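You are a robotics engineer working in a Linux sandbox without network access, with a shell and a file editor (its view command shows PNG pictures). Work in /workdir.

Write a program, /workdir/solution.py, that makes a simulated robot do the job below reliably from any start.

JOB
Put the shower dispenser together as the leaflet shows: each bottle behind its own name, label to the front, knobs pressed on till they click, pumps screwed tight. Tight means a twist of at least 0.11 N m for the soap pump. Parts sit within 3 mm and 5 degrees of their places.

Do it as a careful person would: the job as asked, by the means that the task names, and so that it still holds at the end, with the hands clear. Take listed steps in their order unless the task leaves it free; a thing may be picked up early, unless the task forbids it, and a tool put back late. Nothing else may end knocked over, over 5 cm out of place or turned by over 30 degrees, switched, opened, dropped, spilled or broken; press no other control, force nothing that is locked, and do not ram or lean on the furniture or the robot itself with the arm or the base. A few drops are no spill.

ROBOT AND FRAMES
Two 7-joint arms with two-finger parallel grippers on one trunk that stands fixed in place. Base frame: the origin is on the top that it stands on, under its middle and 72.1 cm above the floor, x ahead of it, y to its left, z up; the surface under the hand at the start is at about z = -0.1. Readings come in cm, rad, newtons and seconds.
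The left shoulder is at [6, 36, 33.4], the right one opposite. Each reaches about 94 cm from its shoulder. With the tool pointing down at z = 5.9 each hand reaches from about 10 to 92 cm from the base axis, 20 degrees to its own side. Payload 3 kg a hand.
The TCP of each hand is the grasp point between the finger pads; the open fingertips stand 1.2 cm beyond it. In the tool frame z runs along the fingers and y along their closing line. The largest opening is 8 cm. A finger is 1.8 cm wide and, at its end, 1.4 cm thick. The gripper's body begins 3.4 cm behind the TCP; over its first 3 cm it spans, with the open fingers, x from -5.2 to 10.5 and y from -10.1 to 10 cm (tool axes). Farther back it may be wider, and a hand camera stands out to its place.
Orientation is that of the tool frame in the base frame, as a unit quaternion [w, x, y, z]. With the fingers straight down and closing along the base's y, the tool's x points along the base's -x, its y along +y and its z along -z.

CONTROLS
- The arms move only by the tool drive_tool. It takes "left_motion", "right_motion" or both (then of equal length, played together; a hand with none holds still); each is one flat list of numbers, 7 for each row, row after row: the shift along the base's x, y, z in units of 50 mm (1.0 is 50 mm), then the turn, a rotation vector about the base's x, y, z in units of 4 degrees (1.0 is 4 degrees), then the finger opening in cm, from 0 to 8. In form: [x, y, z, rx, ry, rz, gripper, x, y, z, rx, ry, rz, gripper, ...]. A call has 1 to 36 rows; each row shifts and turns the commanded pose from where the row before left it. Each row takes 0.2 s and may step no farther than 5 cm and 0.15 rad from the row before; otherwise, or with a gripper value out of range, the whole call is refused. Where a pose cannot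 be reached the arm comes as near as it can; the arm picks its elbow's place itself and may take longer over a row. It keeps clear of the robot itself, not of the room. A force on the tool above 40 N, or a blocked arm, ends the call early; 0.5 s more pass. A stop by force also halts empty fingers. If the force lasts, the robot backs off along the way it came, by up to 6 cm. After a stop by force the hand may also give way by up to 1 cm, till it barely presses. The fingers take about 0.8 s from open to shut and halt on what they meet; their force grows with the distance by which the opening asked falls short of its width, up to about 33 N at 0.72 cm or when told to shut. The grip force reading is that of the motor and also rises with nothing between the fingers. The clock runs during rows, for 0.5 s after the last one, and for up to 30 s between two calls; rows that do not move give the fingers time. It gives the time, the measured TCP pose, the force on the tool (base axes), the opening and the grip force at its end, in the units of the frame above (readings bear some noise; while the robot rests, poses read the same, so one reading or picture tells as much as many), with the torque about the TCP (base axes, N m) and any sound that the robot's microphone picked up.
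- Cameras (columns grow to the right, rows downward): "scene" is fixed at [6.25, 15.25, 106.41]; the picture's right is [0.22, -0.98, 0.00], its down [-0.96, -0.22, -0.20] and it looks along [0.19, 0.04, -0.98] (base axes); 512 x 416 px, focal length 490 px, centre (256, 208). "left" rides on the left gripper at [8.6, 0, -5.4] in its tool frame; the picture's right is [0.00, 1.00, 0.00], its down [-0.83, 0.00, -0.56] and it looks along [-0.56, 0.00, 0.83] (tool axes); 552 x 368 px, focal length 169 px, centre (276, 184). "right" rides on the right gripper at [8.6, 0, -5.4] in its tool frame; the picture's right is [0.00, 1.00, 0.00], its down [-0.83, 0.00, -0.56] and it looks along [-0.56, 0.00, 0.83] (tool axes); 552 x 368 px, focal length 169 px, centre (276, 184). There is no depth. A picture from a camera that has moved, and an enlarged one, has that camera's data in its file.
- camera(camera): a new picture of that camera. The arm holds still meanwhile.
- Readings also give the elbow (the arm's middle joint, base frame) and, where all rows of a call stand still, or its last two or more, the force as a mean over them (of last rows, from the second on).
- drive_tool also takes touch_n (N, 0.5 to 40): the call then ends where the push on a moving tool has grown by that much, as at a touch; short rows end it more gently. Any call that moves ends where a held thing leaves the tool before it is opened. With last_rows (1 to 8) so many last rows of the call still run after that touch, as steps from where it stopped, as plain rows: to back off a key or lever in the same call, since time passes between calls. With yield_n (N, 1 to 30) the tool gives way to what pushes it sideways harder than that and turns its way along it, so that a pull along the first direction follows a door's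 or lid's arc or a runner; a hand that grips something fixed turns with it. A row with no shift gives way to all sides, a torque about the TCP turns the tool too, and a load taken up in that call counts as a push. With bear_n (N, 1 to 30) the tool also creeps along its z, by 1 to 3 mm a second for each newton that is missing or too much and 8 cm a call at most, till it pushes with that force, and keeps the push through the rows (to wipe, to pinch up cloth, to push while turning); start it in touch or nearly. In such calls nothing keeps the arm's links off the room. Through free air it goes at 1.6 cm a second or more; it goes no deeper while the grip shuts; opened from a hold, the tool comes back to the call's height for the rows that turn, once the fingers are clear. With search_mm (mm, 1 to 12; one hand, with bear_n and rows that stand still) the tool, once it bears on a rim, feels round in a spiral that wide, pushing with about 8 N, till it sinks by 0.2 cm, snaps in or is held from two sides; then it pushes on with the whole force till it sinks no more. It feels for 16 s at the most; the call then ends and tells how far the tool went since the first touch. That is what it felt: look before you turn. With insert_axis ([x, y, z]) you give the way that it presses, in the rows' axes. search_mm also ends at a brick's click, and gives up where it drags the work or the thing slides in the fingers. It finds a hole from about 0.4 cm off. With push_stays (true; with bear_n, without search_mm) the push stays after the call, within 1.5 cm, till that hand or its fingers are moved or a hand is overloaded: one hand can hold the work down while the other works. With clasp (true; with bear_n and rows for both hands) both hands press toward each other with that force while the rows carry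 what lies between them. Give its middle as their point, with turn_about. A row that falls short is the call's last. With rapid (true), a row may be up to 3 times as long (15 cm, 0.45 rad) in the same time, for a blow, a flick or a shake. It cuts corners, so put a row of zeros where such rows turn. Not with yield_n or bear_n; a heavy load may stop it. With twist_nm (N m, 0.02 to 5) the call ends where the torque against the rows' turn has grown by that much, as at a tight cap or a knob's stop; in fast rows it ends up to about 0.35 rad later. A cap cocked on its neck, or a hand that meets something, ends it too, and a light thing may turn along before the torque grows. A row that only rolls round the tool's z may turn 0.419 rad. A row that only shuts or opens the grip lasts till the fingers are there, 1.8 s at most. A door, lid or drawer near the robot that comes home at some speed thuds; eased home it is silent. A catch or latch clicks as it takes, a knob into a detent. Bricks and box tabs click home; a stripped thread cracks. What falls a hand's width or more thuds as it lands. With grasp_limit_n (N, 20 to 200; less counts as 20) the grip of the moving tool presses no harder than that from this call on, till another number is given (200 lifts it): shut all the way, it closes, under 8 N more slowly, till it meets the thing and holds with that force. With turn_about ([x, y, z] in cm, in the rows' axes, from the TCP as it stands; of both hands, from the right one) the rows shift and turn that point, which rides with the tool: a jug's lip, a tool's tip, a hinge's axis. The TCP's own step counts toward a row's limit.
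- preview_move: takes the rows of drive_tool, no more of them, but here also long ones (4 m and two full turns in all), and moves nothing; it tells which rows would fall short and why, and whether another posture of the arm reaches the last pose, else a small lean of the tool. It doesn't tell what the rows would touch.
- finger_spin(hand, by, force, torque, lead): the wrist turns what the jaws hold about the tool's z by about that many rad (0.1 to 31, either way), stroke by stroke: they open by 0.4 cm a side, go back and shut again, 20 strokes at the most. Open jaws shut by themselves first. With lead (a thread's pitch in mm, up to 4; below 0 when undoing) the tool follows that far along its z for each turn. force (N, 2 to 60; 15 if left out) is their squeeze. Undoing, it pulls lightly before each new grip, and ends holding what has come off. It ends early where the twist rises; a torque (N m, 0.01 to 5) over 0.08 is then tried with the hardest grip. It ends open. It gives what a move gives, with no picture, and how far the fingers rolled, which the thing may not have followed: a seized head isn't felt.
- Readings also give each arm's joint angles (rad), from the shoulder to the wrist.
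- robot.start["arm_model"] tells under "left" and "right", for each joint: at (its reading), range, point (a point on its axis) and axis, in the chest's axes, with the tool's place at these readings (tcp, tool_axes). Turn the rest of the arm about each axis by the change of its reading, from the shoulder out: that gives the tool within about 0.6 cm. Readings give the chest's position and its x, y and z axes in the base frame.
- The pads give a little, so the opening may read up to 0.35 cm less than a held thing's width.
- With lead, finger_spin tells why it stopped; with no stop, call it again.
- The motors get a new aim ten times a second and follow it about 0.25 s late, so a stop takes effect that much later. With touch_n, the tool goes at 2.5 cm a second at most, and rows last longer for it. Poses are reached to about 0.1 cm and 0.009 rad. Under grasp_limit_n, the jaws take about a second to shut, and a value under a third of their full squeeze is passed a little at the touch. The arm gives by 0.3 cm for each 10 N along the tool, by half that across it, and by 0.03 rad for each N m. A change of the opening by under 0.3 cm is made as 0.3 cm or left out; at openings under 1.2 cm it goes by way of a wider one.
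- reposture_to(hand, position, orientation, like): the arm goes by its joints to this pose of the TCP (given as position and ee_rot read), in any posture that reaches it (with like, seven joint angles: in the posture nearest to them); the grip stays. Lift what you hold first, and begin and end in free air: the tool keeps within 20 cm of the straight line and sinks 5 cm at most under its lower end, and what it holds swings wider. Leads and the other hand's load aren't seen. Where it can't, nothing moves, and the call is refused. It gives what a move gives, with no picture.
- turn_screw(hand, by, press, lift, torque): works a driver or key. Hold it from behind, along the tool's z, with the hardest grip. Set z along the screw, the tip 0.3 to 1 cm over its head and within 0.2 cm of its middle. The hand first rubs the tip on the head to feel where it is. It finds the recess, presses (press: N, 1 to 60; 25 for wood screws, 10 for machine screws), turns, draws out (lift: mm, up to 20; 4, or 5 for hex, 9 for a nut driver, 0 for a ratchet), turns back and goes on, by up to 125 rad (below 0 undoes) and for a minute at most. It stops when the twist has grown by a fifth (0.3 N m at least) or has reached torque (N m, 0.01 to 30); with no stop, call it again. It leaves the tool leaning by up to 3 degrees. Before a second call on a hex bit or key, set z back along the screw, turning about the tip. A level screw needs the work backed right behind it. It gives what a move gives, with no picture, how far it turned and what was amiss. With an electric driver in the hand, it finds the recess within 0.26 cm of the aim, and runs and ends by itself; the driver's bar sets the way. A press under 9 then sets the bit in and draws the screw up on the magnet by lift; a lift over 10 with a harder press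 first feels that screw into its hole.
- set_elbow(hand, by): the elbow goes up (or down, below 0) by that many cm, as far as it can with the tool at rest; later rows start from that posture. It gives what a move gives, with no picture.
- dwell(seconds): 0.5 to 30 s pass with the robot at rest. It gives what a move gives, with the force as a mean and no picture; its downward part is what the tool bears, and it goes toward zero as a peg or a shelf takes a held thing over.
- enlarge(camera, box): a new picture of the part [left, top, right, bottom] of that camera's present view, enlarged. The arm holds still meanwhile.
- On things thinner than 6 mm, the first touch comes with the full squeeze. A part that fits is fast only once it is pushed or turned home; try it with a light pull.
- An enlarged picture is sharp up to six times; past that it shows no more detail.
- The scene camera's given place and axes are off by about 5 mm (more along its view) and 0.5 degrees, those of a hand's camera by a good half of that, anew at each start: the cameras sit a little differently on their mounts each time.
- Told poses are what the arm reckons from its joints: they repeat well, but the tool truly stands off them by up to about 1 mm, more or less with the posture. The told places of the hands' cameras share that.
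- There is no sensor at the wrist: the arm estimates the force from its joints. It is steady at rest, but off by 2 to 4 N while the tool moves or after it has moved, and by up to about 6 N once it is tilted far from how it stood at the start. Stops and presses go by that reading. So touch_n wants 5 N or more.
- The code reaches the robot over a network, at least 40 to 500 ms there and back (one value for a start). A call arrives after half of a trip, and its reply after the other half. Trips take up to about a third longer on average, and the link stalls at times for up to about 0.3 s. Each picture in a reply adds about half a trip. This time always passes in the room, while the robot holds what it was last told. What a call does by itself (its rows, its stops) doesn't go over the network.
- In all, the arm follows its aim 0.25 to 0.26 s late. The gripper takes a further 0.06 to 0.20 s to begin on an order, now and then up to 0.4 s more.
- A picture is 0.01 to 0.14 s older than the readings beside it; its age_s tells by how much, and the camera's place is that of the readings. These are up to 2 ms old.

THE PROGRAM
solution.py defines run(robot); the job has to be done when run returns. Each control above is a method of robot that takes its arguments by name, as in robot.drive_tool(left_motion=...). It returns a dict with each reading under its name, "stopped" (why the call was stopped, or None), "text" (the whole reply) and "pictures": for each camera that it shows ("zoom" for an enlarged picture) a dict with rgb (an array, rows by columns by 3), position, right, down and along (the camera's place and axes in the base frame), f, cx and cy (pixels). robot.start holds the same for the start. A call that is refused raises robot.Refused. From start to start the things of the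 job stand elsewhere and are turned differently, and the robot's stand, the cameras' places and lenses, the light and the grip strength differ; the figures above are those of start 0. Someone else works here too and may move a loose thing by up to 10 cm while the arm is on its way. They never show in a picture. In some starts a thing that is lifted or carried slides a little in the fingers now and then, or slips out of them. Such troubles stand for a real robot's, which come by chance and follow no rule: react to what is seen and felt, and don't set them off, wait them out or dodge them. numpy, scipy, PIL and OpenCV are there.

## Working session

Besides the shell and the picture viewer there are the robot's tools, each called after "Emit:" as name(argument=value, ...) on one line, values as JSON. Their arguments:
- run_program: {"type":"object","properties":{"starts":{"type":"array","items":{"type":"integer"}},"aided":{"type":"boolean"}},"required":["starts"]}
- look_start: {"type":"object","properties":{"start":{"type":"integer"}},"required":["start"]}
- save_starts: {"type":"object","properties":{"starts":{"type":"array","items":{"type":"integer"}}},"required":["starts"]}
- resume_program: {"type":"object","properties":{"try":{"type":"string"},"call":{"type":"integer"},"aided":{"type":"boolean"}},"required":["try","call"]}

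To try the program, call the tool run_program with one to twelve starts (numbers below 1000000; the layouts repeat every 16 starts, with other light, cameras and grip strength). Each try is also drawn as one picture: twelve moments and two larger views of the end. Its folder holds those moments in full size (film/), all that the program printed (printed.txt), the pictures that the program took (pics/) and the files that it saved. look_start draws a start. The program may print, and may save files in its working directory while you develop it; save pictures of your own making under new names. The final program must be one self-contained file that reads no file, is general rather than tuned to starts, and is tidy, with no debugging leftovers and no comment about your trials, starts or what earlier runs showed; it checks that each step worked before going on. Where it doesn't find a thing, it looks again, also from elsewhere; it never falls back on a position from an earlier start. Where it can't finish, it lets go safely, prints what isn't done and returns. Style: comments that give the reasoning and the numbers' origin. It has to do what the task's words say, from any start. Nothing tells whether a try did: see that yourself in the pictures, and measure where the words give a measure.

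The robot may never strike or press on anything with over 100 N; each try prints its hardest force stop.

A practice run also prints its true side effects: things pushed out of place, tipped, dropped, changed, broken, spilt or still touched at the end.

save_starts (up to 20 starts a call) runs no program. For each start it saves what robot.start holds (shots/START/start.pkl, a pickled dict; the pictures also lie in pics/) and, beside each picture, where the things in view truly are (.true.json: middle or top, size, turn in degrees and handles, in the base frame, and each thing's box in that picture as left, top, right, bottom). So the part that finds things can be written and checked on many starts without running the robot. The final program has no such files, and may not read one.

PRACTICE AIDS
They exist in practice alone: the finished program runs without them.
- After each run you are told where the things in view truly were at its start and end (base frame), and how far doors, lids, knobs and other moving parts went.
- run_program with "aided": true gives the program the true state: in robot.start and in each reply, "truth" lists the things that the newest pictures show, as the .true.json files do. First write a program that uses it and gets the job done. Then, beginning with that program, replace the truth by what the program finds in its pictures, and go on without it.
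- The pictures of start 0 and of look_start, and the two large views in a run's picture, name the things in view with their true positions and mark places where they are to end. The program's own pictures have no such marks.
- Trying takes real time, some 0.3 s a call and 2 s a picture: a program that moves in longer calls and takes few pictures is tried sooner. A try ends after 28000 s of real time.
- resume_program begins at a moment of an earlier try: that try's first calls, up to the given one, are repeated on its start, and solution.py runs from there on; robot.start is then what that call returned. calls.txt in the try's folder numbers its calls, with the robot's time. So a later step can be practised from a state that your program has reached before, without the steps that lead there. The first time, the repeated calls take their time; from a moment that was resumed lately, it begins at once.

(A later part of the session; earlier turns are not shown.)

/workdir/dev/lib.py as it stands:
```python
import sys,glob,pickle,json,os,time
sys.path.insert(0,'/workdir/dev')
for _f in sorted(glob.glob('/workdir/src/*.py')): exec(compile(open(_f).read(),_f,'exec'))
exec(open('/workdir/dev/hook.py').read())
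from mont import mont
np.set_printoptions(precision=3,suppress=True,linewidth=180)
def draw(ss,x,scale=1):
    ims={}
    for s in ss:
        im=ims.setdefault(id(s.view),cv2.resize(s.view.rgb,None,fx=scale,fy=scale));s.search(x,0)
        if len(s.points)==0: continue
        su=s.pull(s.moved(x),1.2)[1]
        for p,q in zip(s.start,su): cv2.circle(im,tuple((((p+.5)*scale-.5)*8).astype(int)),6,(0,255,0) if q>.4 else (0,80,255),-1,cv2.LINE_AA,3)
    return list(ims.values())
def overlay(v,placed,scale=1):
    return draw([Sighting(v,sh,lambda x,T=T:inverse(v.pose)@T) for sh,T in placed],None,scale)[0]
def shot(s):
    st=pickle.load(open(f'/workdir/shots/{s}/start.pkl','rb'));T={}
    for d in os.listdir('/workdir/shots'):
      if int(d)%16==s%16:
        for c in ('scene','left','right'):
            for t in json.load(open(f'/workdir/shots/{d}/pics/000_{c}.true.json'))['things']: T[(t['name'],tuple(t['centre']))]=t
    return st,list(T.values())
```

```bash
cd /workdir && cat src/75_survey.py src/20_parts.py
```

```text
# ---------------------------------------------------------------------------
# Keeping track of where things are
# ---------------------------------------------------------------------------

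def patch(half_wide, y, low, high):
    """Sample points on an upright face."""
    return np.array([(x, y, z) for x in np.linspace(-half_wide, half_wide, 9) for z in np.linspace(low, high, 5)])


class Survey:
    """Finds the kit on the table, and keeps the things' poses up to date."""

    FOUND = 0.3         # a search score that only the thing itself reaches
    CLEAR = 0.45        # ... and that it reaches only in its true pose
    SEEN = 0.5          # a rightly placed shape finds over 0.6 of its edges, a misplaced one under 0.4

    def __init__(self, kit, eyes):
        self.kit, self.eyes, self.body, self.room = kit, eyes, eyes.body, eyes.room
        self.first = [eyes.view(picture, camera) for camera, picture in eyes.robot.start["pictures"].items()]
        self.room.table, self.room.width = find_table(self.first)

    def begin(self):
        """Find the table, calibrate the cameras, and find all things. What stands tall comes first."""
        kit, room, eyes = self.kit, self.room, self.eyes
        views = self.overview()
        for hand in HANDS:
            eyes.find_fingers(hand, [view for view in self.first + views if view.camera == hand])
        room.table, room.width = find_table([view for view in self.first + views if view.camera != "scene"])
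        views += [view for view in self.first if view.camera == "scene"]
        dump('survey.pkl', [raw(v) for v in views]) #DEV
        self.find((kit.leaflet, kit.caddy), views)
        self.locate(kit.leaflet, kit.caddy)
        room.cruise = BOTTLE_HIGH
        views += self.calibrate()
        for part in kit.parts:
            part.lose()
        self.find((*kit.bottles, kit.bar, kit.dish, *kit.pumps), views)
        self.locate(*kit.bottles, kit.bar, kit.dish, *kit.pumps)
        self.find_rack(views)
        self.find(kit.knobs, views)
        self.locate(*kit.knobs)
        more = itertools.accumulate([view] for view in self.side_views(kit.caddy, kit.caddy.corners()))
        if not kit.bottles[0].seats and not any(self.read_names(views) for views in more):
            raise Trouble("the names on the caddy could not be read")
        room.bar_rest = kit.bar.pose
        for t in kit.things: print(t.name, P(t.pose), getattr(t, 'facing', '')) #DEV

    def overview(self):
        """Pictures nearly straight down, from over four spots of the table."""
        room, eyes, views = self.room, self.eyes, []
        for hand, across in (("left", 30), ("right", -4), ("right", -32), ("left", 10)):
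            yaws = heading(room.table) + rad([-50, -25, 0, 25, 50])
            if eyes.stand_over(hand, apply(room.table, (-46, across, 0)), (44, 50), yaws, (0.3, 0.5), (0, 0.15)):
                views.append(eyes.wide(hand))
        return views

    def hands_for(self, spot):
        """An empty hand first, then the one with the spot nearer to the middle of its reach."""
        body = self.body
        return sorted(HANDS, key=lambda hand: (body.load[hand] is not None,
                                               abs(np.linalg.norm((spot - body.arms[hand].shoulder)[:2]) - 48)))

    def looks(self, thing):
        """Fresh pictures: of where the thing last was, then of the nearest places that none has shown well yet."""
        eyes, room = self.eyes, self.room
        spots = room.spots(2.5, 3.0) + UP
        spots = spots[Blocks(room.placed() + self.body.fixed).gap(spots[:, None], 0.0) > 0.9]
        last = apply(room.table, (-46, 0, 0)) if thing.last_pose is None else apply(thing.last_pose, thing.shape.middle)
        odds = np.exp(-np.linalg.norm((spots - last)[:, :2], axis=1) / 12)
        nearness = np.exp(-np.sum((spots[:, None, :2] - spots[:, :2]) ** 2, 2) / 50)
        spot, yaws = np.r_[last[:2], room.level + 1], heading(room.table) + rad(np.arange(-120, 121, 30))
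        for count in range(14):
            around = spot + box(-0.8, 0.8, -0.8, 0.8, 0, 0.5)

            def suits(eye):
                return count == 0 or room.share_in_sight(eye, around, thing) > 0.7

            for behind, hand in itertools.product(((0, 0.2), (0.4, 0.7)), self.hands_for(spot)):
                if eyes.stand_over(hand, spot, (28, 34, 42), yaws, (0.2, 0.45), behind, suits):
                    view = eyes.wide(hand)
                    yield [view, eyes.close(hand, spot[None], 12.0), eyes.wide("scene")]
                    hidden = cv2.dilate(eyes.hidden(view, thing).astype(np.uint8), np.ones((7, 7), np.uint8))
                    shown = view.shows(spots) & (sample(hidden, view.project(spots)) == 0)
                    # From 45 cm a knob is only 7 pixels wide.
                    odds[shown] *= np.interp(np.linalg.norm(spots[shown] - view.pose[:3, 3], axis=1), (35, 60), (0.03, 1))
                    break
            odds *= 1 - np.exp(-np.sum((spots - spot) ** 2, 1) / 50)
            spot = spots[np.argmax(odds * (nearness @ odds))]

    def locate(self, *things):
        """Go looking for those of the things whose place isn't known. That may show that others have moved too."""
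        for reviewing in (True, False):
            for thing in things:
                if thing.pose is None:
                    self.seek(thing, reviewing)

    def seek(self, thing, reviewing):
        examined = []
        for count, views in enumerate(self.looks(thing)):
            for moved in self.review(views[0]) if reviewing else ():
                self.find([moved], views, self.CLEAR)
            if thing in self.kit.parts:
                score, guess = self.eyes.search(thing, views, thing.rests)
                print('seek', thing.name, round(score, 2), P(guess)) #DEV
                # On top of something it isn't found as a thing on the table, so its last place is examined too.
                guesses = [guess] * bool(score > 0.8 * self.FOUND) + [thing.last_pose] * (count == 0)
                for guess in guesses:
                    if thing.pose is None and guess is not None and all(apart(guess, other) > 3 for other in examined):
                        examined.append(guess)
                        self.examine(thing, guess)
            else:
                self.find([thing], views)
            if thing.pose is not None:
                return
        raise Trouble(f"the {thing.name} is nowhere to be seen")

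    def examine(self, part, guess):
        """Find out from three sides how a part lies that was dropped, pushed or moved."""
        eyes, views = self.eyes, []
        around = np.vstack([apply(guess, part.shape.corners)] * 2)
        around[len(around) // 2:, 2] = self.room.level
        for view in self.side_views(part, around, 3.0):
            views.append(view)
            if len(views) == 3:
                break
        dump(f'ex_{eyes.robot.n}.pkl', (self.kit.parts.index(part), guess, [raw(v) for v in views])); checkpoint(eyes, f'x{eyes.robot.n}') #DEV
        score, pose = eyes.search_freely(part, views, guess) if len(views) > 1 else (0, None)
        print('examined', part.name, round(score, 2), P(pose)) #DEV
        for v in views: show(v, [(part.shape, guess if pose is None else pose)], 'exam') #DEV
        if score > self.CLEAR:
            if part.shape is DISH and not self.ribs_agree(pose, views):
                pose = eyes.measure_freely(part, pose @ DISH.turned_over, views)[0]
                print('   turned over', P(pose)) #DEV
            pose = shift(z=max(0, self.room.level - apply(pose, part.shape.corners)[:, 2].min())) @ pose
            usual = shift(*pose[:2, 3], self.room.level) @ spin(z=heading(pose)) @ part.rests[0]
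            part.askew = np.abs(apply(usual, part.shape.corners) - apply(pose, part.shape.corners)).max() > 0.35
            part.fallen = tilt(pose) > part.STEEPEST
            self.note(part, pose if part.askew else usual, views)
            seat = self.kit.seat_under(part) if self.kit.caddy.pose is not None else None
            if seat is not None:
                self.kit.put(part, seat)
                part.done = part.shape not in (KNOB, PUMP)

    @staticmethod
    def ribs_agree(pose, views):
        """Whether the dish's ribs show on the side that this pose takes for its top. Its outline hardly tells."""
        along, votes = np.linspace(-7, 7, 141), 0.0
        for view in views:
            line = sample(view.smooth(0.8).mean(2), view.project(apply(pose, np.outer(along, (1, 0, 0)) + DISH.middle)))
            line -= ndimage.gaussian_filter1d(line, 8)
            ripple = abs(np.mean(line * np.exp(2j * np.pi * along / RIB_PITCH)))    # 0.03 to 0.11 where they show
            votes += (ripple - 0.015) * unit(view.pose[:3, 3] - pose[:3, 3]) @ pose[:3, 2]
            print('   ripple', round(ripple, 3)) #DEV
        return votes > 0

    def review(self, view):
        """Check the loose things that this picture shows well. Returns those that are no longer there."""
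        held = [load[0] for load in self.body.load.values() if load]
        gone = []
        for part in self.kit.parts:
            if part.pose is not None and part.seat is None and part not in held:
                score, share = likeness(view, part, part.pose, self.eyes.hidden(view, part))
                sight = view.pose[:3, 3] - part.middle
                if share > 0.7 and np.linalg.norm(sight) < min(40, 2.2 * sight[2]):
                    if score < 0.35: print('   review', part.name, round(score, 2), round(share, 2)) #DEV
                    if score < 0.25:
                        gone.append(part)
        for part in gone:
            part.lose()
        return gone

    def find(self, things, views, enough=FOUND):
        """Look for things that stand in their usual way."""
        for thing in things:
            score, pose = self.eyes.search(self.kit.dispenser() if thing.shape is CADDY else thing, views)
            print('find', thing.name, round(score, 2), P(pose)) #DEV
            if score > enough:
                self.note(thing, pose, views)
                thing.askew = thing.fallen = False
            else:
                thing.lose()

    def confirm(self, part, view, roughly=False):
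        """Measure the part anew, and raise Trouble unless it is about where it was taken to be."""
        planned, middle = part.pose, part.middle
        if roughly:
            score, share = likeness(view, part, planned, self.eyes.hidden(view, part))
            if share < 0.6 or score > 0.55 or part.askew:
                return
        if not part.askew:
            self.find([part], [view])
        if part.askew or part.pose is None:
            # Against other things its colour may not tell, but its edges still do.
            spread = (0.3, 0.3, 0.02, 0.02, 0.02, 0.1)
            pose, support = self.eyes.measure(part, planned, [view], spread, (0.5, 0.2, 0), frame(middle))
            print('   confirm', P(pose), round(support, 2)) #DEV
            part.pose = pose if support > self.SEEN else None
        show(view, [(part.shape, planned if part.pose is None else part.pose)], 'pick') #DEV
        if part.pose is None or not part.has_stayed(planned, part.pose):
            part.last_pose = planned
            part.lose()
            raise Trouble(f"the {part.name} is not where it was")
        if roughly:
            part.pose = part.aligned(planned, part.pose)

    def note(self, thing, pose, views):
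        """Take a newly found pose. Of those that look alike, keep the one nearest to the old."""
        stayed = thing.pose is not None and thing.has_stayed(thing.pose, pose)
        thing.pose = pose = thing.aligned(pose, thing.pose) if stayed else pose
        if thing.shape is CADDY:
            self.kit.move_caddy(pose)
        if thing.shape is BOTTLE:
            thing.clues *= stayed
            self.read_label(thing, views)

    def find_rack(self, views):
        """The rack is as brown as the table, so it is found from the pumps that stand in it."""
        kit = self.kit
        spots = np.array([pump.pose[:2, 3] for pump in kit.pumps])
        along = np.linalg.svd(spots - spots.mean(0))[2][0]
        guess = shift(*spots.mean(0), self.room.level) @ spin(z=np.arctan2(along[1], along[0]))
        kit.rack.pose = self.eyes.measure(kit.rack, guess, views, (0.3, 0.3, 0, 0, 0, 0.03), (0.4, 0))[0]
        for pump in kit.pumps:
            pump.bearers = [kit.rack]

    def calibrate(self):
        """Both hand cameras see their own fingers, and the caddy from its front left and front right."""
        eyes, caddy, fingers, views, around = self.eyes, self.kit.caddy, [], [], []
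        before = {hand: eyes.mount_error[hand].copy() for hand in HANDS}
        for hand in HANDS:
            front = heading(caddy.pose) + np.pi / 2
            for yaws, behind in (((-75, -55, -35), (0.1, 0.4, 0.7)), ((10, 30, 50), (0.6, 0.8))):
                if eyes.stand_over(hand, caddy.middle, (23, 27), front + rad(yaws), (-0.2, 0, 0.25), behind) \
                        or eyes.stand_over(hand, caddy.middle, (25, 32), front + 2 * rad(yaws)):
                    views.append(eyes.close(hand, caddy.corners(), 1.5))
                fingers += eyes.finger_views(hand)
            around.append(eyes.wide(hand))
        dump('cal.pkl', [[raw(v) for v in vs] for vs in (fingers, views, around)]) #DEV
        support = eyes.calibrate(fingers, caddy, views) if views else 0
        print('cal', support, {h: np.round(e * [1, 1, 1, 57, 57, 57], 2) for h, e in eyes.mount_error.items()}, P(caddy.pose)) #DEV
        if support < self.SEEN:
            for hand in HANDS:
                eyes.mount_error[hand][:] = before[hand]
            caddy.lose()
            raise Trouble("the pictures of the caddy do not agree")
        self.room.level = caddy.pose[2, 3]
        self.read_names(views)
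        return around

    def face_colour(self, thing, pose, points, colour, views):
        """How much a face that looks along -y has this colour, and how many pixels show it."""
        total = pixels = 0.0
        spots = apply(pose, points)
        for view in views:
            sight = view.pose[:3, 3] - spots.mean(0)
            slant = -unit(sight) @ pose[:3, 1]
            shown = view.shows(spots, self.room.placed([thing]))
            shown &= sample(view.robot.astype(np.uint8), view.project(spots)) == 0
            if slant > 0.2 and shown.mean() > 0.5 and view.camera != "scene":
                area = np.ptp(points, axis=0)[[0, 2]].prod() * slant * shown.mean() * view.f ** 2 / (sight @ sight)
                total += area * sample(view.colours[colour], view.project(spots[shown])).mean()
                pixels += area
        return total / max(pixels, 1e-6), pixels

    def read_names(self, views):
        """Each name plate has the colour of its bottle."""
        caddy, bottles = self.kit.caddy, self.kit.bottles
        shares = np.array([[self.face_colour(caddy, caddy.pose @ shift(x), patch(2.7, -0.8, 2.9, 3.7), bottle.colour,
                                             views)[0] for x in (-PITCH, 0, PITCH)] for bottle in bottles])
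        print('names', shares.round(2).tolist()) #DEV
        order = max(itertools.permutations(range(3)), key=lambda slots: shares[range(3), slots].sum())
        if np.sort(shares[range(3), order])[1] > 0.25:
            for bottle, slot in zip(bottles, order):
                bottle.seats = [shift((slot - 1) * PITCH, ROW_Y, FLOOR)]
        return bool(bottles[0].seats)

    def read_label(self, bottle, views):
        """Turn the bottle's pose so that -y is the side most likely to have the label."""
        sides = [bottle.pose @ spin(z=k * np.pi / 2) for k in range(4)]
        bare, pixels = np.array([self.face_colour(bottle, side, patch(1.5, -2.62, 5.3, 7.2), bottle.colour, views)
                                 for side in sides]).T
        # A few pixels can mislead; some hundreds settle it.
        clues = (1 - 2 * bare) * np.minimum(pixels / 400, 1)
        clues = np.where(np.abs(clues) > 0.8 * np.abs(bottle.clues), clues, bottle.clues)
        print('   label', bottle.name, bare, pixels.round(), clues) #DEV
        front = int(np.argmax(clues + (0.1, 0, 0, 0)))
        bottle.pose, bottle.clues = sides[front], np.roll(clues, -front)

    def side_views(self, thing, points, spare=2.0):
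        """Oblique pictures of these points, going round from the robot's side; if it is cramped, from farther off."""
        middle, used = (points.min(0) + points.max(0)) / 2, []

        def suits(eye):
            return all(np.linalg.norm(eye - earlier) > 0.4 * eye[2] for earlier in used) \
                and self.room.share_in_sight(eye, points[::1 + len(points) // 40], thing) > least

        near, far = ((23, 30), (0.45, 0.7)), ((28, 36, 46), (0.1, 0.3, 0.55, 0.9))
        for (heights, behind), least in ((near, 0.7), (far, 0.7), (far, 0.3)):
            for side in (0, 90, -90, 180, 45, -45):
                yaws = heading(self.room.table) + rad(side + np.array([0, 25, -25]))
                for hand in self.hands_for(middle):
                    if self.eyes.stand_over(hand, middle, heights, yaws, (-0.2, 0.1), behind, suits):
                        self.body.set_opening(hand, 8)
                        view = self.eyes.close(hand, points, spare)
                        used.append(view.pose[:3, 3])
                        yield view
                        break

    def find_label(self, bottle):
        """Go round the bottle until its front is known. In a corner that may fail; it is then moved into the open."""
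        for view in () if bottle.facing else self.side_views(bottle, bottle.corners()):
            self.confirm(bottle, view)
            if bottle.facing:
                break

    def measure_caddy(self, hand, good_view=False):
        """A partial view tells the caddy's heading badly, so it keeps the old one unless it has plainly been moved."""
        caddy, eyes = self.kit.caddy, self.eyes
        views, riders = [eyes.close(hand, caddy.corners(), 1.0)], self.kit.seated()
        pose, support = eyes.measure(caddy, caddy.pose, views, (0.5, 0.5, 0.03, 0, 0, 0.05 if good_view else 0.001),
                                     (0.4, 0.15, 0), riders=riders)
        moved, better = eyes.measure(caddy, caddy.pose, views, (2, 2, 0.03, 0, 0, 0.2), (1.8, 0.9, 0.4, 0), riders=riders)
        print('   caddy', P(inverse(caddy.pose) @ pose), round(support, 2), P(inverse(caddy.pose) @ moved), round(better, 2)) #DEV
        if max(support, better) < self.SEEN:
            for thing in (caddy, *riders):
                thing.lose()
            raise Trouble("the caddy is not where it was")
        self.kit.move_caddy(moved if better > support + 0.06 else pose)
        show(views[0], [(t.shape, t.pose) for t in [caddy, *self.kit.seated()]], 'caddy', self.room) #DEV

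    def view_seated(self, part):
        """A close picture of a part in the caddy: best from the front, but a pump from the side, where its nozzle shows."""
        front = heading(self.kit.caddy.pose) + np.pi / 2
        best = ((55, 70, 85), (0.1, 0.3)) if part.shape is PUMP else ((5, 20, 40), (0.45, 0.65))
        signs = (-1) ** part.doubts if part.doubts else (1, -1)
        for sides, behind in (best, ((30, 50, 70, 100), (0, 0.25, 0.5))):
            for hand in sorted(HANDS, key=lambda hand: apart(self.body.tool(hand), part.pose)):
                if self.eyes.stand_over(hand, part.middle, (25, 30), front + rad(np.outer(signs, sides).ravel()),
                                        (-0.1, 0.2), behind):
                    self.body.set_opening(hand, 8)
                    self.measure_caddy(hand, good_view=True)
                    return self.eyes.close(hand, part.corners()[part.corners()[:, 2] > part.pose[2, 3] - 1], 1.5)
        raise NoWay(f"no hand can get a view of the {part.name}")

    def nozzle_lag(self, pump, view):
        """How far a seated pump has stayed behind the turn that the fingers gave it."""
        body = [(Shape(PUMP.solids[:3]), pump.pose)]
        hidden = view.robot | covered(view, body + [(PUMP, other.pose) for other in self.kit.pumps
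                                                    if other.seat is not None and other is not pump])
        nozzle = Thing("nozzle", NOZZLE, "dark", [])
        sighting = Sighting(view, NOZZLE, lambda x: inverse(view.pose) @ pump.pose @ spin(z=x[0]), body)
        # The nozzle meets a finger at 47 degrees, so it cannot lag much more than that.
        angles = rad(np.arange(-16, 65, 2))
        scores = [sighting.support([angle]) + np.prod(likeness(view, nozzle, pump.pose @ spin(z=angle), hidden))
                  for angle in angles]
        print('   nozzle', np.round(scores, 1)[::2]) #DEV
        return fit([sighting], [1.0], (0.2, 0), angles[[np.argmax(scores)]])[0]

    def is_in_seat(self, part, view):
        """Whether the picture shows the part where it should be, within the 3 mm and 5 degrees allowed.

        One picture tells height and lean badly, so a pose that differs in those has to fit clearly better."""
        yaw = 0.1 if part.period else 0
        pose, support = self.eyes.measure(part, part.pose, [view], (0.3, 0.3, 0.02, 0, 0, yaw), (0.3, 0.1, 0))
        raised, better = self.eyes.measure(part, part.pose, [view], (0.5, 0.5, 0.5, 0.05, 0.05, yaw), (0.8, 0.3, 0))
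        print('   seat', part.name, P(inverse(part.pose) @ pose), round(support, 2), P(inverse(part.pose) @ raised), round(better, 2)) #DEV
        if better > support + 0.13:
            pose, support = raised, better
        show(view, [(part.shape, pose)], 'seat') #DEV
        if part.shape is BOTTLE:
            self.read_label(part, [view])
        return support > 0.35 and apart(pose, part.pose) < 0.3 and angle_between(pose, part.pose) < rad(5)


# ---------------------------------------------------------------------------
# The parts. Sizes (cm) are measured from calibrated close-up pictures.
# A part's origin is under its middle, x runs along it and -y is its front.
# ---------------------------------------------------------------------------

FLOOR = 0.8                 # of the caddy's pockets
ROW_Y = 2.25                # the line of pockets and posts
PITCH = 6.8                 # from pocket to pocket
POST_X = 10.8
SHOULDER = 9.8              # of the seated bottles: the bar lies on it
BAR_THICK = 0.8
BAR_REST = 0.9              # height of the wooden rest that the bar comes on
BOTTLE_HIGH = 11.9
KNOB_HIGH = 2.0
FINGERTIP = 1.2             # beyond the grasp point
DISH_Y = -2.85
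RIB_PITCH = 1.58            # of the ribs in the dish
RACK_HIGH = 9.4             # the pumps' collars stand on the rack's top
PUMP_TOP = 4.5              # above the collar's lower rim, which is the pump's origin
TUBE = 8.8                  # below it
THREAD_TOP = 11.5           # height of the collar's rim in the caddy where the thread takes it
LEAD = 0.3                  # of the thread, per turn
THREAD = 4 * np.pi          # it is two turns long, so the nozzle ends as it was set on

CADDY = Shape([
    box(-12, 12, -5.55, 5.55, 0, 0.55),
    box(-9.8, 9.8, -0.77, -0.43, 0.3, 4.1),
    box(-9.8, 9.8, 4.95, 5.25, 0.3, 4.75),
    box(-9.7, 9.7, -5.15, -4.95, 0.3, 1.0),
    *[solid for s in (1, -1) for solid in (
        box(s * 2.7, s * 4.1, -0.5, 5.0, 0.3, 3.45),
        box(s * 9.5, s * 9.79, -0.5, 5.0, 0.3, 3.45),
        box(s * 9.5, s * 9.69, -5.0, -0.6, 0.3, 1.0),
        lathe([(0.6, 0.3), (0.6, 9.7)], s * POST_X, ROW_Y, 20),
        lathe([(0.4, 9), (0.4, 11.65), (0.26, 11.95)], s * POST_X, ROW_Y, 20))]], 0.5)
# Openings are drawn as thin lids, which gives their rims as edges.
DISH = Shape([rounded(9.4, 2.0, 0.5, [(0.2, 0), (0, 0.4), (0, 1.4), (0.1, 1.5)]),
              rounded(9.08, 1.68, 0.2, [(0, 1.45), (0, 1.501)])])
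BOTTLE = Shape([rounded(2.6, 2.6, 0.5, [(0.49, 0), (0.25, 0.07), (0.07, 0.25), (0, 0.5),
                                        (0, 8.5), (0.07, 8.75), (0.25, 8.93), (0.49, 9)]),
                lathe([(1.2, 8.5), (1.2, 11.8), (1.1, BOTTLE_HIGH)]),
                lathe([(0.89, 11.85), (0.89, BOTTLE_HIGH + 0.001)])], 0.25)
BAR = Shape([box(-12, 12, -2, 2, 0, BAR_THICK),
             *[lathe([(r, 0.75), (r, BAR_THICK + 0.001)], x)
               for x, r in ((-POST_X, 0.46), (-PITCH, 1.29), (0, 1.29), (PITCH, 1.29), (POST_X, 0.46))]])
KNOB = Shape([lathe([(0.95, 0), (0.95, 1.55), (0.8, 1.83), (0.4, KNOB_HIGH)]),
              lathe([(0.42, -0.001), (0.42, 0.05)])], 0.12)
PUMP = Shape([lathe([(1.6, 0), (1.6, 1.8), (1.42, 2.1)]),
              lathe([(0.44, 1), (0.44, 3.6)]),
              lathe([(1.15, 3.3), (1.15, 4.4), (1.06, PUMP_TOP)]),
              box(-0.39, 0.39, -3.58, -0.5, 3.75, 4.3),
              lathe([(0.25, -TUBE), (0.25, 1)], sides=12),
              lathe([(0.48, -1.8), (0.48, 1)], sides=12)], 0.2)
NOZZLE = Shape(PUMP.solids[3:4], 0.2)
RACK_HOLES = [(x, 0, RACK_HIGH) for x in (-7, 0, 7)]
RACK = Shape([box(-10.5, 10.5, -2.1, 2.1, 8.5, RACK_HIGH),
              box(-10.49, -9.5, -2.09, 2.09, 0, 9), box(9.5, 10.49, -2.09, 2.09, 0, 9),
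              *[lathe([(0.58, z - 0.05), (0.58, z + 0.001)], x) for x, _, z in RACK_HOLES]], 0.4)
LEAFLET_LEAN = shift(0, -9.65, 0.15) @ spin(x=rad(-30))
LEAFLET = Shape([apply(LEAFLET_LEAN, box(-21, 21, 0, 0.2, 0, 30.4))], 1.5)
LEAFLET_BERTH = Shape([box(-23, 23, -0.8, 2, 0, 32)], 30)      # it is only seen from afar, so it gets more room

# One finger, from its pad's face (y = 0) outward, in tool axes: dark pad, metal tip, shank.
FINGER = Shape([np.array([(s * x, y, z) for s in (1, -1) for x, y, z in corners]) for corners in (
    ((0.88, 0, -0.54), (1.09, 0.83, -0.71), (0.88, 0, 0.8), (0.7, 0, 1.11), (0.4, 0, 1.21),
     (1.09, 0.83, 0.74), (0.85, 0.83, 1.0)),
    ((1.08, 0.8, -0.7), (1.08, 1.29, -0.7), (1.08, 0.8, 0.74), (1.08, 1.29, 0.64), (0.85, 1.25, 0.95)),
    ((1.07, 0.69, -0.72), (1.07, 1.43, -0.72), (1.07, 1.85, -2.6), (1.07, 2.6, -2.6),
     (1.07, 1.85, -3.7), (1.07, 2.6, -3.7)))], 0.08)
PALM = Shape([box(-2.2, 2.2, -30, 30, -9, -3.55)], 9)
```

```bash
cd /workdir && cat src/55_kit.py; cat dev/r1.py; cat dev/t13.py
```

```text
# ---------------------------------------------------------------------------
# The kit: how each part is held and where it belongs
# ---------------------------------------------------------------------------

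def pointing_down(yaw, pitch=0.0):
    """Tool axes with the fingers down. The hand camera looks along the heading yaw; pitch lowers its gaze."""
    return spin(z=yaw) @ spin(y=np.pi + pitch)


ALL_ROUND = rad(np.arange(0, 360, 30))
HALF_TURNS = (0, np.pi)
# A hand may lean about its closing line, which helps near an arm's foot and beside tall things.
LEANS = (0, 0.3, -0.3, 0.6, -0.6)
FINE_LEANS = (*LEANS, 0.15, -0.15, 0.45, -0.45, 0.8, -0.8)


def holds_at(places, yaws, leans=LEANS):
    """(cost, tool pose in the part's frame) for each (x, y, z, cost) place of the grasp point."""
    return [(cost + 3 * abs(lean), shift(x, y, z) @ pointing_down(yaw, lean))
            for x, y, z, cost in places for yaw in yaws for lean in leans]


def resting(shape, axes):
    """The pose of a shape that is turned like this, on the table's top and centred on the origin."""
    corners = apply(axes, shape.corners[shape.corners[:, 2] >= 0])
    return shift(*-corners.mean(0)[:2], -corners[:, 2].min()) @ axes


def lying(shape, roll=0.0, lean=np.pi / 2):
    return resting(shape, spin(y=lean) @ spin(z=roll))


def hand_uppermost(rests, hold):
    return max(rests, key=lambda rest: np.min(HAND_BALLS[:, :3] @ (rest @ hold)[2, :3]))


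# Where to take a part that has fallen over: (distance above its axis, height on the part, cost).
# The distance keeps the fingertips off the table, and the palm off a bottle's body.
FALLEN_GRASPS = {BOTTLE: [(1.4, 6.5, 0), (1.4, 4.0, 0.3), (0, 10.7, 1.0)],
                 KNOB: [(0.55, 1.7, 0), (0.55, 1.0, 0.5), (0, 0.4, 0)],
                 PUMP: [(0.2, 1.2, 0), (0.4, -3.0, 3.0), (0.7, -6.0, 4.0)]}
# (height, width): below that height a part has another width than where it is usually held.
LOWER_WIDTHS = {BOTTLE: [(9.0, 5.2)], PUMP: [(-1.0, 0.5), (2.6, 3.2)]}
# Less good holds for tight corners: a knob off the pads' middle, a bottle from the side.
SPARE_HOLDS = {KNOB: [(cost, spin(z=yaw) @ hold) for yaw in rad(np.arange(0, 360, 6)) for cost, hold in
                      holds_at([(x, 0, 1.65, 1.0) for x in (0.5, -0.5)], [0], np.arange(-0.9, 0.91, 0.15))],
               BOTTLE: holds_at([(0, 0, 10.7, 0)], ALL_ROUND + rad(15), (*LEANS, 0.9, -0.9, -1.2))}


class Part(Thing):
    """A thing that goes into the dispenser."""

    STEEPEST = 0.35     # rad: tilted farther than this it counts as fallen

    def __init__(self, name, shape, colour, rests, period, width, holds, seats, entry):
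        super().__init__(name, shape, colour, rests, period)
        self.width = width          # between the fingers, in its usual holds
        self.holds = holds
        self.fallen = False         # whether it lies so that its usual holds are no use
        self.seats = seats          # poses in the caddy's frame, all equally right
        self.entry = entry          # how far above its seat it can first touch something
        self.seat = None            # its pose in the caddy's frame, once it is in there
        self.done = False           # seen in its seat and, for a knob or a pump, made fast
        self.doubts = 0             # how often it has looked wrong there
        self.clicked = False        # of a knob
        self.turned = 0.0           # of a pump: how far down its thread it is (rad)
        self.clues = np.zeros(4)    # of a bottle, for each side from the front on: 1 has the label, -1 is bare

    def width_at(self, hold):
        return next((width for height, width in LOWER_WIDTHS.get(self.shape, []) if hold[2, 3] < height), self.width)

    def span_at(self, hold):
        """The room that it takes between fingers 2.2 cm wide, which is more if they cross it aslant."""
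        skew = np.arcsin(min(abs(hold[2, 1]), 0.99))
        return round(min(self.width_at(hold) / np.cos(skew) + 2.2 * np.tan(skew), 2 * self.shape.radius), 1)

    def is_firm(self, hold):
        """Whether this hold is good for more than pulling the part out of a corner."""
        return abs(hold[2, 1]) < 0.2 and hold[2, 3] > -1

    def is_ready(self, hold):
        """Whether it can go straight to its seat like this. A pump has to be held by its head for that."""
        return self.facing and self.is_firm(hold) and not (self.fallen and self.shape is PUMP)

    def present_holds(self, cornered):
        if not self.fallen:
            return self.holds + SPARE_HOLDS.get(self.shape, []) * cornered
        holds = self.fallen_holds(cornered)
        gaps = Blocks([(self.shape, np.eye(4))]).gap(*carried(np.array([hold for _, hold in holds]), HAND_BALLS))
        return [(cost, hold) for (cost, hold), gap in zip(holds, gaps)
                if gap > 0.4 and tilt(self.pose @ hold) > 1.9 and self.span_at(hold) < 6.7]

    def fallen_holds(self, cornered):
        """It is best taken with the hand leaning toward its top, so that the hand can also stand it up."""
        sides = ALL_ROUND[::3] if self.shape is BOTTLE else ALL_ROUND if tilt(self.pose) > 2.7 else \
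            np.arctan2(self.pose[2, 1], self.pose[2, 0]) + np.array([0, 0.3, -0.3] if cornered else [0])
        skews = np.arange(-3, 4) * 0.3 if cornered and tilt(self.pose) < 2.7 and self.shape is not KNOB else [0]
        holds = [(cost + 2.5 * abs(lean - 0.8) + 4 * abs(skew) ** 0.3,
                  spin(z=side) @ shift(x, 0, z) @ spin(x=skew) @ pointing_down(yaw, lean * np.cos(yaw)))
                 for side in sides for x, z, cost in FALLEN_GRASPS[self.shape] for skew in skews
                 for yaw in HALF_TURNS for lean in np.arange(0.05, 3.0, 0.3 if skew else 0.15)]
        if cornered and self.shape is KNOB:     # it is small enough to be pinched any way round
            above = inverse(self.pose) @ frame(self.middle + 0.6 * UP)
            holds += [(5 + abs(lean), above @ pointing_down(yaw, lean))
                      for yaw in rad(np.arange(0, 360, 8)) for lean in np.arange(-1, 1.01, 0.125)]
        return holds

    def stopovers(self, hold):
        """(cost, pose on the table) of the ways to leave the fallen part if this hold cannot stand it up."""
        # Lying in the open it offers better holds. A knob let go leaning by less than 40 degrees rights itself.
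        rolls = rad(np.arange(0, 360, 90 if self.shape is BOTTLE else 10))
        return [(cost, hand_uppermost([lying(self.shape, roll, lean) for roll in rolls], hold))
                for lean, cost in [(np.pi / 2, 8)] + [(0.45, 2), (2.1, 10)] * (self.shape is KNOB)]

    @property
    def facing(self):
        """Whether it is known which side is its front."""
        return self.shape is not BOTTLE or self.clues[0] > self.clues[1:].max() + 0.3


class Slab(Part):
    """The dish or the bar. Fallen, it is taken by one end, turned over in the air and laid down far end first."""

    STEEPEST = 0.5

    def width_at(self, hold):
        by_rim = abs(hold[1, 3]) > 1.65
        return self.width if by_rim else np.ptp(self.shape.corners[:, 1:] @ hold[1:3, 1])

    def span_at(self, hold):
        return round(self.width_at(hold), 1)

    def is_firm(self, hold):
        return np.abs(hold[1:3, 1]).max() > 0.95

    def is_ready(self, hold):
        return not self.fallen

    def fallen_holds(self, cornered):
        holds = []
        for side in ALL_ROUND[::1 if cornered else 3]:
            middle = frame(self.shape.middle) @ spin(x=side)
            # On edge the pads have to cover the dish's rim; else they go as deep as the table lets them.
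            above = 1.5 if abs(np.sin(side)) > 0.95 else 1.5 - np.ptp(self.shape.corners @ middle[:3, 2]) / 2
            holds += [(2.5 * abs(lean - 1.1) + (8.2 - x) / 2 + 4 * abs(np.sin(2 * side)),
                       middle @ spin(z=end) @ shift(x, 0, above) @ pointing_down(yaw, lean * np.cos(yaw)))
                      for end in HALF_TURNS for x in (8.2, 4, 0) for yaw in HALF_TURNS
                      for lean in np.arange(-0.6, 1.6, 0.15)]
        return holds

    def stopovers(self, hold):
        sloping = [(5 * slope, lying(self.shape, lean=-slope * np.sign(hold[0, 3]))) for slope in (0.4, 0.6, 0.8, 1.0)]
        as_held = hand_uppermost([resting(self.shape, spin(x=side)) for side in ALL_ROUND], hold)
        return sloping * bool(self.is_firm(hold) and abs(hold[0, 3]) > 6) + [(14, as_held)]


class Kit:
    def __init__(self):
        upright, on_edge = [np.eye(4)], spin(x=np.pi / 2)
        self.leaflet = Thing("leaflet", LEAFLET, "print", upright)
        self.caddy = Thing("caddy", CADDY, "dark", upright)
        self.rack = Thing("rack", RACK, "wood", upright)
        # No finger fits between the seated dish and the wall behind it, so it is pinched by its front rim,
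        # with the fingertips 0.3 cm above the caddy's lip.
        self.dish = Slab("drip dish", DISH, "pale", [*upright, resting(DISH, on_edge)], np.pi, 0.3,
                         holds_at([(x, y, 1.8, abs(x) / 5) for x in (0, 3.5, -3.5, 7, -7) for y in (1.85, -1.85)],
                                  HALF_TURNS, FINE_LEANS),
                         [shift(0, DISH_Y, FLOOR) @ spin(z=yaw) for yaw in HALF_TURNS], 3.3)
        # By the neck, so that the hand may face any way. The name plates will give the seats.
        self.bottles = [Part(f"{name} bottle", BOTTLE, colour, [*upright, lying(BOTTLE)], np.pi / 2, 2.4,
                             holds_at([(0, 0, 10.7, 0)], ALL_ROUND), [], 4.0) for colour, name in BOTTLE_NAMES.items()]
        # The fingertips stay above its underside, which comes to lie on the bottles.
        self.bar = Slab("locking bar", BAR, "pale", [shift(z=BAR_REST), *upright, resting(BAR, on_edge)], np.pi, 4.0,
                        holds_at([(x, 0, 1.33, abs(x) / 2) for x in (0, 1.5, -1.5, 5.3, -5.3)], HALF_TURNS, FINE_LEANS),
                        [shift(0, ROW_Y, SHOULDER) @ spin(z=yaw) for yaw in HALF_TURNS], 2.9)
        self.knobs = [Part(f"{nth} knob", KNOB, "pale", [*upright, lying(KNOB)], 0, 1.9,
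                           holds_at([(0, 0, 1.5, 0)], rad(np.arange(0, 360, 10)), FINE_LEANS),
                           [shift(x, ROW_Y, SHOULDER + BAR_THICK) @ spin(z=yaw)
                            for x in (-POST_X, POST_X) for yaw in ALL_ROUND], 1.4) for nth in ("first", "second")]
        # By the head, with the nozzle between the fingers: at the collar they would sweep into the knobs.
        self.pumps = [Part(f"{nth} pump", PUMP, "dark", [shift(z=RACK_HIGH), *(lying(PUMP, roll) for roll in HALF_TURNS)],
                           2 * np.pi, 2.3,
                           holds_at([(0, 0, 4.0, 0)], rad([90, -90]), (0,))
                           + holds_at([(0, 0, 4.0, 0.5)], rad([65, 90, 115, -65, -90, -115])),
                           [shift(x, ROW_Y, THREAD_TOP) for x in (-PITCH, 0, PITCH)], TUBE + 1.2)
                      for nth in ("first", "second", "third")]
        self.parts = [self.dish, *self.bottles, self.bar, *self.knobs, *self.pumps]     # in the leaflet's order
        self.things = [self.leaflet, self.caddy, self.rack, *self.parts]

    def seated(self):
        return [part for part in self.parts if part.seat is not None]

    def free_seats(self, part):
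        taken = [other.seat for other in self.seated() if other is not part and other.shape is part.shape]
        return [seat for seat in part.seats if all(apart(seat, other) > 2 for other in taken)]

    def put(self, part, seat):
        part.seat, part.pose = seat, self.caddy.pose @ seat
        part.askew = part.fallen = False

    def seat_under(self, part):
        """The free seat that the part is in, within 3 mm and 5 degrees, or None. A loose knob stands higher."""
        for seat in self.free_seats(part) * bool(part.facing):
            off = inverse(self.caddy.pose @ seat) @ part.pose
            angle, rise = (tilt(off), 1.0) if part.shape is KNOB else (angle_between(off, np.eye(4)), 0.3)
            if np.hypot(*off[:2, 3]) < 0.3 and abs(off[2, 3]) < rise and angle < rad(5):
                return seat
        return None

    def dispenser(self):
        """The caddy with all that is in it, as one thing to look for."""
        solids = [apply(part.seat, solid) for part in self.seated() for solid in part.shape.solids]
        return Thing("caddy", Shape(CADDY.solids + solids, 0.5), "print", self.caddy.rests) if solids else self.caddy

    def move_caddy(self, pose):
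        self.caddy.pose = pose
        for part in self.seated():
            part.pose = pose @ part.seat


def run(robot):
    j=restore(robot,'/workdir/runs/035_start24/ck_0.pkl');b=j.body;H=j.handling;k=j.kit
    def tr():
        return [(t['centre'],t['yaw'],t.get('tilt'),t.get('foot_top_z')) for t in b.readings['truth'] if 'dish' in t['name'] or 'caddy' in t['name']]
    def lay_in(hand,dish,seat):
        C=k.caddy.pose;G=C@seat
        def rep(tag): builtins.print(tag,P(inverse(C@shift(0,DISH_Y,FLOOR))@dish.pose),b.force(hand)@C[:3,:3],bool(b.readings['stopped']),tr())
        builtins.print(P(inverse(b.load[hand][1])),P(seat),[t for t in b.readings['truth'] if 'dish' in t['name']])
        at=lambda x,y,z:H.hold_at(hand,C@shift(x,y,z)@seat)
        def push(x,y,z,f=5.,sp=.3): b.step(hand,C[:3,:3]@(x,y,z),speed=sp,touch_n=f);rep(f'push {x} {y} {z}')
        at(0,-.6,3.7);at(0,-.6,1.0);push(0,0,-1.2)
        at(0,-.6,0.9);push(0,1,0)
        at(0,0,.9);at(.35,0,.9);push(0,0,-1.2)
        push(-.8,0,0);push(0,0,-.7)
        for _ in range(2):
            push(.6,0,0);push(-.6,0,0);push(0,.6,0);push(0,-.6,0)
        push(0,0,-.5)
        push(.6,0,0,12.);push(0,-.6,0,12.)
        k.put(dish,seat)
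    j.fitting.lay_in=lay_in
    j.assemble(k.dish)
from fake import *
import lib;lib.show=lambda *a:None
ims=[]
for r,lip in (('034_start20',0),('035_start24',0),('035_start29',0),('035_start31',0),('035_start38',0),('035_start39',0),('034_start25',1),('035_start18',1),('035_start41',1),('035_start36',1),('035_start37',1),('035_start42',1)):
    d='../runs/'+r;j=ck_job(d+'/ck_1.pkl');n=j.robot.n
    cam=[l for l in open(d+'/trace.txt') if l.startswith(f'{n} ')][0].split("'")[3]
    v=pic(j,lastpic(d,n),cam);D=j.kit.dish;C=j.kit.caddy.pose
    mid=C@shift(0,DISH_Y,FLOOR);res=[]
    for T in (mid,mid@shift(.2,0,.25)@spin(y=-.027),mid@shift(-.2,0,.25)@spin(y=.027),mid@shift(0,-.2,.25)@spin(x=-.125)):
        p,s=j.eyes.measure(D,T,[v],(0.3,0.3,0.02,0,0,.1),(0.3,0.1,0));o=inverse(mid)@p
        res.append(f'{s:.2f}({o[0,3]:5.2f},{o[1,3]:5.2f},{np.degrees(heading(o)):4.1f})')
    p,s=j.eyes.measure(D,mid,[v],(0.3,0.3,0.02,0,.03,.004),(0.3,0.1,0,0),axes=mid);o=inverse(mid)@p
    builtins.print(r,lip,*res,'|',o[:3,3].round(2),np.degrees(turn_vector(o[:3,:3])).round(1),round(s,2),apply(inverse(mid),v.pose[:3,3]).round())
    ims.append(overlay(v,[(DISH,mid)])[...,::-1])
cv2.imwrite('/tmp/a.png',np.vstack([np.hstack(ims[i:i+3]) for i in (0,6,9)]))
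```

```bash
cd /workdir && ls runs | tail -5; cat runs/036*/printed.txt | cut -c1-330; cat dev/hook.py; cat dev/build.sh; cat dev/ed.py
```

```text
035_start38
035_start39
035_start41
035_start42
036_start24
[0.08 -1.86 1.83 yaw 179.8 tilt 163.0] [0.00 -2.85 0.80 yaw 0.0 tilt 0.0] [{'name': 'drip dish', 'centre': [37.6, -18.1, 5.5], 'size': [18.8, 4.0, 1.5], 'yaw': 118.0, 'tilt': 0, 'foot_top_z': [4.7, 6.3]}]
push 0 0 -1.2 [-0.05 -0.57 0.52 yaw 0.1 tilt 0.3] [ 0.32 -1.31  0.8 ] True [([40.2, -17.0, 6.0], -62.0, 0, [0.0, 12.0]), ([37.3, -18.4, 2.0], 118.0, 0, [1.3, 2.8])]
push 0 1 0 [-0.01 -0.06 0.88 yaw 0.1 tilt 0.3] [-0.33 -0.84 -1.  ] True [([40.2, -17.0, 6.0], -62.0, 0, [0.0, 12.0]), ([37.8, -18.2, 2.4], 118.0, 0, [1.6, 3.2])]
push 0 0 -1.2 [0.42 -0.07 0.75 yaw 0.1 tilt 0.3] [ 1.6 -0.4  0.3] True [([40.2, -17.0, 6.0], -62.0, 0, [0.0, 12.0]), ([38.0, -18.6, 2.3], 118.0, 0, [1.5, 3.1])]
push -0.8 0 0 [-0.38 -0.15 0.71 yaw -0.0 tilt 0.2] [ 1.29 -0.12 -0.8 ] False [([40.2, -17.0, 6.0], -62.0, 0, [0.0, 12.0]), ([37.5, -17.9, 2.2], 118.0, 0, [1.5, 3.0])]
push 0 0 -0.7 [-0.40 -0.09 0.27 yaw -0.1 tilt 0.6] [ 2.09 -0.54 -1.2 ] True [([40.2, -17.0, 6.0], -62.0, 0, [0.0, 12.0]), ([37.6, -17.9, 1.8], 118.0, 2, [0.8, 2.8])]
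push 0.6 0 0 [0.11 -0.07 0.24 yaw -0.1 tilt 0.6] [ 0.46 -1.26  0.4 ] True [([40.2, -17.0, 6.0], -62.0, 0, [0.0, 12.0]), ([37.8, -18.3, 1.8], 118.0, 1, [0.8, 2.8])]
push -0.6 0 0 [-0.07 -0.10 0.31 yaw -0.1 tilt 0.6] [ 0.67 -0.02  0.2 ] True [([40.2, -17.0, 6.0], -62.0, 0, [0.0, 12.0]), ([37.7, -18.2, 1.8], 118.0, 1, [0.9, 2.8])]
push 0 0.6 0 [-0.06 -0.07 0.25 yaw -0.1 tilt 0.4] [ 0.21 -0.45 -0.5 ] True [([40.2, -17.0, 6.0], -62.0, 0, [0.0, 12.0]), ([37.8, -18.2, 1.8], 118.0, 1, [0.8, 2.7])]
push 0 -0.6 0 [-0.04 -0.27 0.21 yaw 0.1 tilt 0.4] [-0.19  1.35 -1.  ] True [([40.2, -17.0, 6.0], -62.0, 0, [0.0, 12.0]), ([37.6, -18.3, 1.8], 118.0, 1, [0.8, 2.7])]
push 0.6 0 0 [0.12 -0.24 0.23 yaw -0.1 tilt 0.4] [-0.87  0.92 -0.9 ] True [([40.2, -17.0, 6.0], -62.0, 0, [0.0, 12.0]), ([37.7, -18.4, 1.8], 118.0, 1, [0.8, 2.7])]
push -0.6 0 0 [-0.05 -0.26 0.28 yaw -0.0 tilt 0.2] [ 0.87  0.78 -1.4 ] True [([40.2, -17.0, 6.0], -62.0, 0, [0.0, 12.0]), ([37.6, -18.3, 1.8], 118.0, 1, [0.9, 2.7])]
push 0 0.6 0 [-0.03 -0.07 0.23 yaw -0.0 tilt 0.2] [-0.64 -0.57 -0.6 ] True [([40.2, -17.0, 6.0], -62.0, 0, [0.0, 12.0]), ([37.8, -18.2, 1.8], 118.0, 1, [0.9, 2.7])]
push 0 -0.6 0 [-0.05 -0.26 0.30 yaw 0.1 tilt 0.2] [-0.52  0.51 -0.6 ] True [([40.2, -17.0, 6.0], -62.0, 0, [0.0, 12.0]), ([37.6, -18.3, 1.8], 118.0, 1, [0.9, 2.7])]
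push 0 0 -0.5 [0.02 -0.25 0.00 yaw -0.0 tilt 0.4] [ 0.19 -1.35  1.1 ] True [([40.2, -17.0, 6.0], -62.0, 0, [0.0, 12.0]), ([37.6, -18.3, 1.5], 118.0, 0, [0.8, 2.3])]
push 0.6 0 0 [0.07 -0.26 0.02 yaw 0.1 tilt 0.4] [ 0.24 -1.26  1.  ] True [([40.2, -17.0, 6.0], -62.0, 0, [0.0, 12.0]), ([37.7, -18.4, 1.6], 118.0, 0, [0.8, 2.3])]
push 0 -0.6 0 [0.07 -0.28 0.05 yaw 0.3 tilt 0.8] [-0.12  9.35  0.6 ] False [([40.2, -17.0, 6.0], -62.0, 0, [0.0, 12.0]), ([37.7, -18.4, 1.6], 118.0, 1, [0.8, 2.4])]
# ---- development hooks (never in the final file)
import pickle, time, sys
np.set_printoptions(precision=2,suppress=True,linewidth=200)
import builtins,linecache
_log=open('log.txt','w') if __name__ not in('lib','__main__') else None
def print(*a,**k):
    if 'file' in k or _log is None: return builtins.print(*a,**k)
    builtins.print(*a,file=_log,flush=True);f=sys._getframe(1)
    if not linecache.getline(f.f_code.co_filename,f.f_lineno).rstrip().endswith('#DEV'): builtins.print(' '.join(map(str,a))[:130])
def dump(name,obj): pickle.dump(obj,open(name,'wb'))
def raw(v): return dict(rgb=v.rgb,f=v.f,cx=v.centre[0]+.5,cy=v.centre[1]+.5,position=v.told[:3,3],right=v.told[:3,0],down=v.told[:3,1],along=v.told[:3,2],camera=v.camera,opening=v.opening,robot=np.packbits(v.robot),cal=v.mount_error.copy())
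def P(T): return 'None' if T is None else f"[{T[0,3]:.2f} {T[1,3]:.2f} {T[2,3]:.2f} yaw {np.degrees(heading(T)):.1f} tilt {np.degrees(tilt(T)):.1f}]"
class Proxy:
    """counts calls; keeps the first start on resume"""
    def __init__(s,robot,start=None,n=0):
        s._r=robot; s.start=start or robot.start; s.Refused=robot.Refused; s.n=n; s.seen={}; s.last={}; s.log=open('trace.txt','w')
    def __getattr__(s,k):
        def f(**a):
            s.n+=1
            try: r=getattr(s._r,k)(**a)
            except s.Refused as e:
                s.n-=1;print('   ',s.n,k,s.last.get(a.get('hand','')+'_joint angles'),'REFUSED',e,{x:np.round(v,2).tolist() if isinstance(v,list) else v for x,v in a.items() if 'motion' not in x and x!='orientation'},file=s.log,flush=True); raise
            h=a.get('hand') or ('left' if 'left_motion' in a else 'right')
            b={x:(np.round(np.reshape(v,(-1,7)).sum(0)[:6]*[5,5,5,4,4,4],2).tolist(),len(v)//7,v[-1]) if 'motion' in x else np.round(v,2).tolist() if isinstance(v,list) else v for x,v in a.items() if x not in('orientation',)}
            rest=' | '.join(l for l in r['text'].split('\n') if not l.startswith(('left_','right_','chest','t:','truth','stops so far','head pan','left joints allow','right joints allow')))[:400] if k not in('camera','enlarge') else ''
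            print(s.n,r.get('t'),k,b,'->',r.get(h+'_position'),'F',r.get(h+'_ft_force'),'M',r.get(h+'_ft_torque'),'w',r.get(h+'_gripper_width'),r.get(h+'_grasp_force'),rest,file=s.log,flush=True)
            for t in r.get('truth') or []:
                old=s.seen.setdefault(t['name'],[]);c=np.array(t['centre'])
                if not any(np.linalg.norm(c-o[0])<.35 and abs(t.get('tilt',0)-o[1])<4 for o in old):
                    old.append((c,t.get('tilt',0)))
                    if not any(s.last.get(x+'_grasp_force',0)>8 and np.linalg.norm(c-s.last[x+'_position'])<9 for x in HANDS) or 'heard' in r['text']: print('   TRUTH',t['name'],t['centre'],t['yaw'],t.get('tilt'),file=s.log,flush=True)
            s.last.update(r)
            return r
        return f
def checkpoint(j,name):
    if not hasattr(j,'eyes'): j.eyes=j
    ts=j.room.things
    dump(f'ck_{name}.pkl',dict(n=j.robot.n,start={k:v for k,v in j.robot.start.items() if k!='truth'},cal=j.eyes.mount_error,asked=j.body.asked,trail=j.body.trail,readings={k:v for k,v in j.body.readings.items() if k not in('pictures','truth')},
        things=[{k:([ts.index(b) for b in v] if k=='bearers' else v) for k,v in vars(t).items() if k in('pose','seats','fitted','bearers','seat','done','clicked','doubts','width','turned','clues','last_pose','askew','fallen')} for t in ts],
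        room={k:v for k,v in vars(j.room).items() if k!='things'},load={h:l and (ts.index(l[0]),l[1]) for h,l in j.body.load.items()}))
    print('checkpoint',name,'call',j.robot.n) #DEV
def restore(robot,path):
    c=pickle.load(open(path,'rb'));j=Job(Proxy(robot,c['start'],c['n']));ts=j.room.things
    for t,d in zip(ts,c['things']):
        for k,v in d.items():
            if k=='facing': t.clues=np.array([1.,0,0,0])*v; t.done=d.get('seat') is not None
            elif k=='last_seen': t.last_pose=None if v is None else frame(v-t.shape.middle)
            elif k!='width': setattr(t,k,[ts[i] for i in v] if k=='bearers' else v)
    vars(j.room).update(c['room']);j.body.asked=c['asked'];j.body.trail=c.get('trail',j.body.trail);j.body.readings.update(c['readings']);j.body.readings.update(robot.start)
    for h in HANDS:
        j.eyes.mount_error[h][:]=c['cal'][h];l=c['load'][h];j.body.load[h]=l and (ts[l[0]],l[1])
    return j
_n=[0]
def show(v,placed,tag,room=None):
    im=v.rgb.copy()
    for sh,T in placed:
        s=Sighting(v,sh,lambda x:inverse(v.pose)@T,[p for p in room.placed() if p[1] is not T] if room else ());s.search(None,0)
        if len(s.points)==0: continue
        for p,q in zip(s.start,s.pull(s.moved(None),max(1,.025*s.px_per_cm))[1]): cv2.circle(im,tuple((p*8).astype(int)),7,(0,255,0) if q>.4 else (0,80,255),-1,cv2.LINE_AA,3)
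    _n[0]+=1;cv2.imwrite(f'v{_n[0]:03d}_{tag}.jpg',im[...,::-1])
#!/bin/bash
# usage: dev/build.sh [dev run file]   (no argument: the final program, #DEV lines stripped)
cd /workdir
if [ -z "$1" ]; then cat src/*.py | grep -v '#DEV$' > solution.py; else cat src/*.py dev/hook.py "$@" > solution.py; fi
python -m py_compile solution.py && wc -l solution.py
def sub(f,a,b,n=1):
    import glob
    f=glob.glob(f'/workdir/src/{f}*')[0] if f[0].isdigit() else f
    s=open(f).read(); assert a in s,(f,a); open(f,'w').write(s.replace(a,b) if n==0 else s.replace(a,b,n))
def cut(f,a,b,new):
    """replace from a up to (not including) b; b=None: to the end"""
    import glob
    f=glob.glob(f'/workdir/src/{f}*')[0]
    s=open(f).read(); i=s.index(a); k=len(s) if b is None else s.index(b,i+1); open(f,'w').write(s[:i]+new+s[k:])
```

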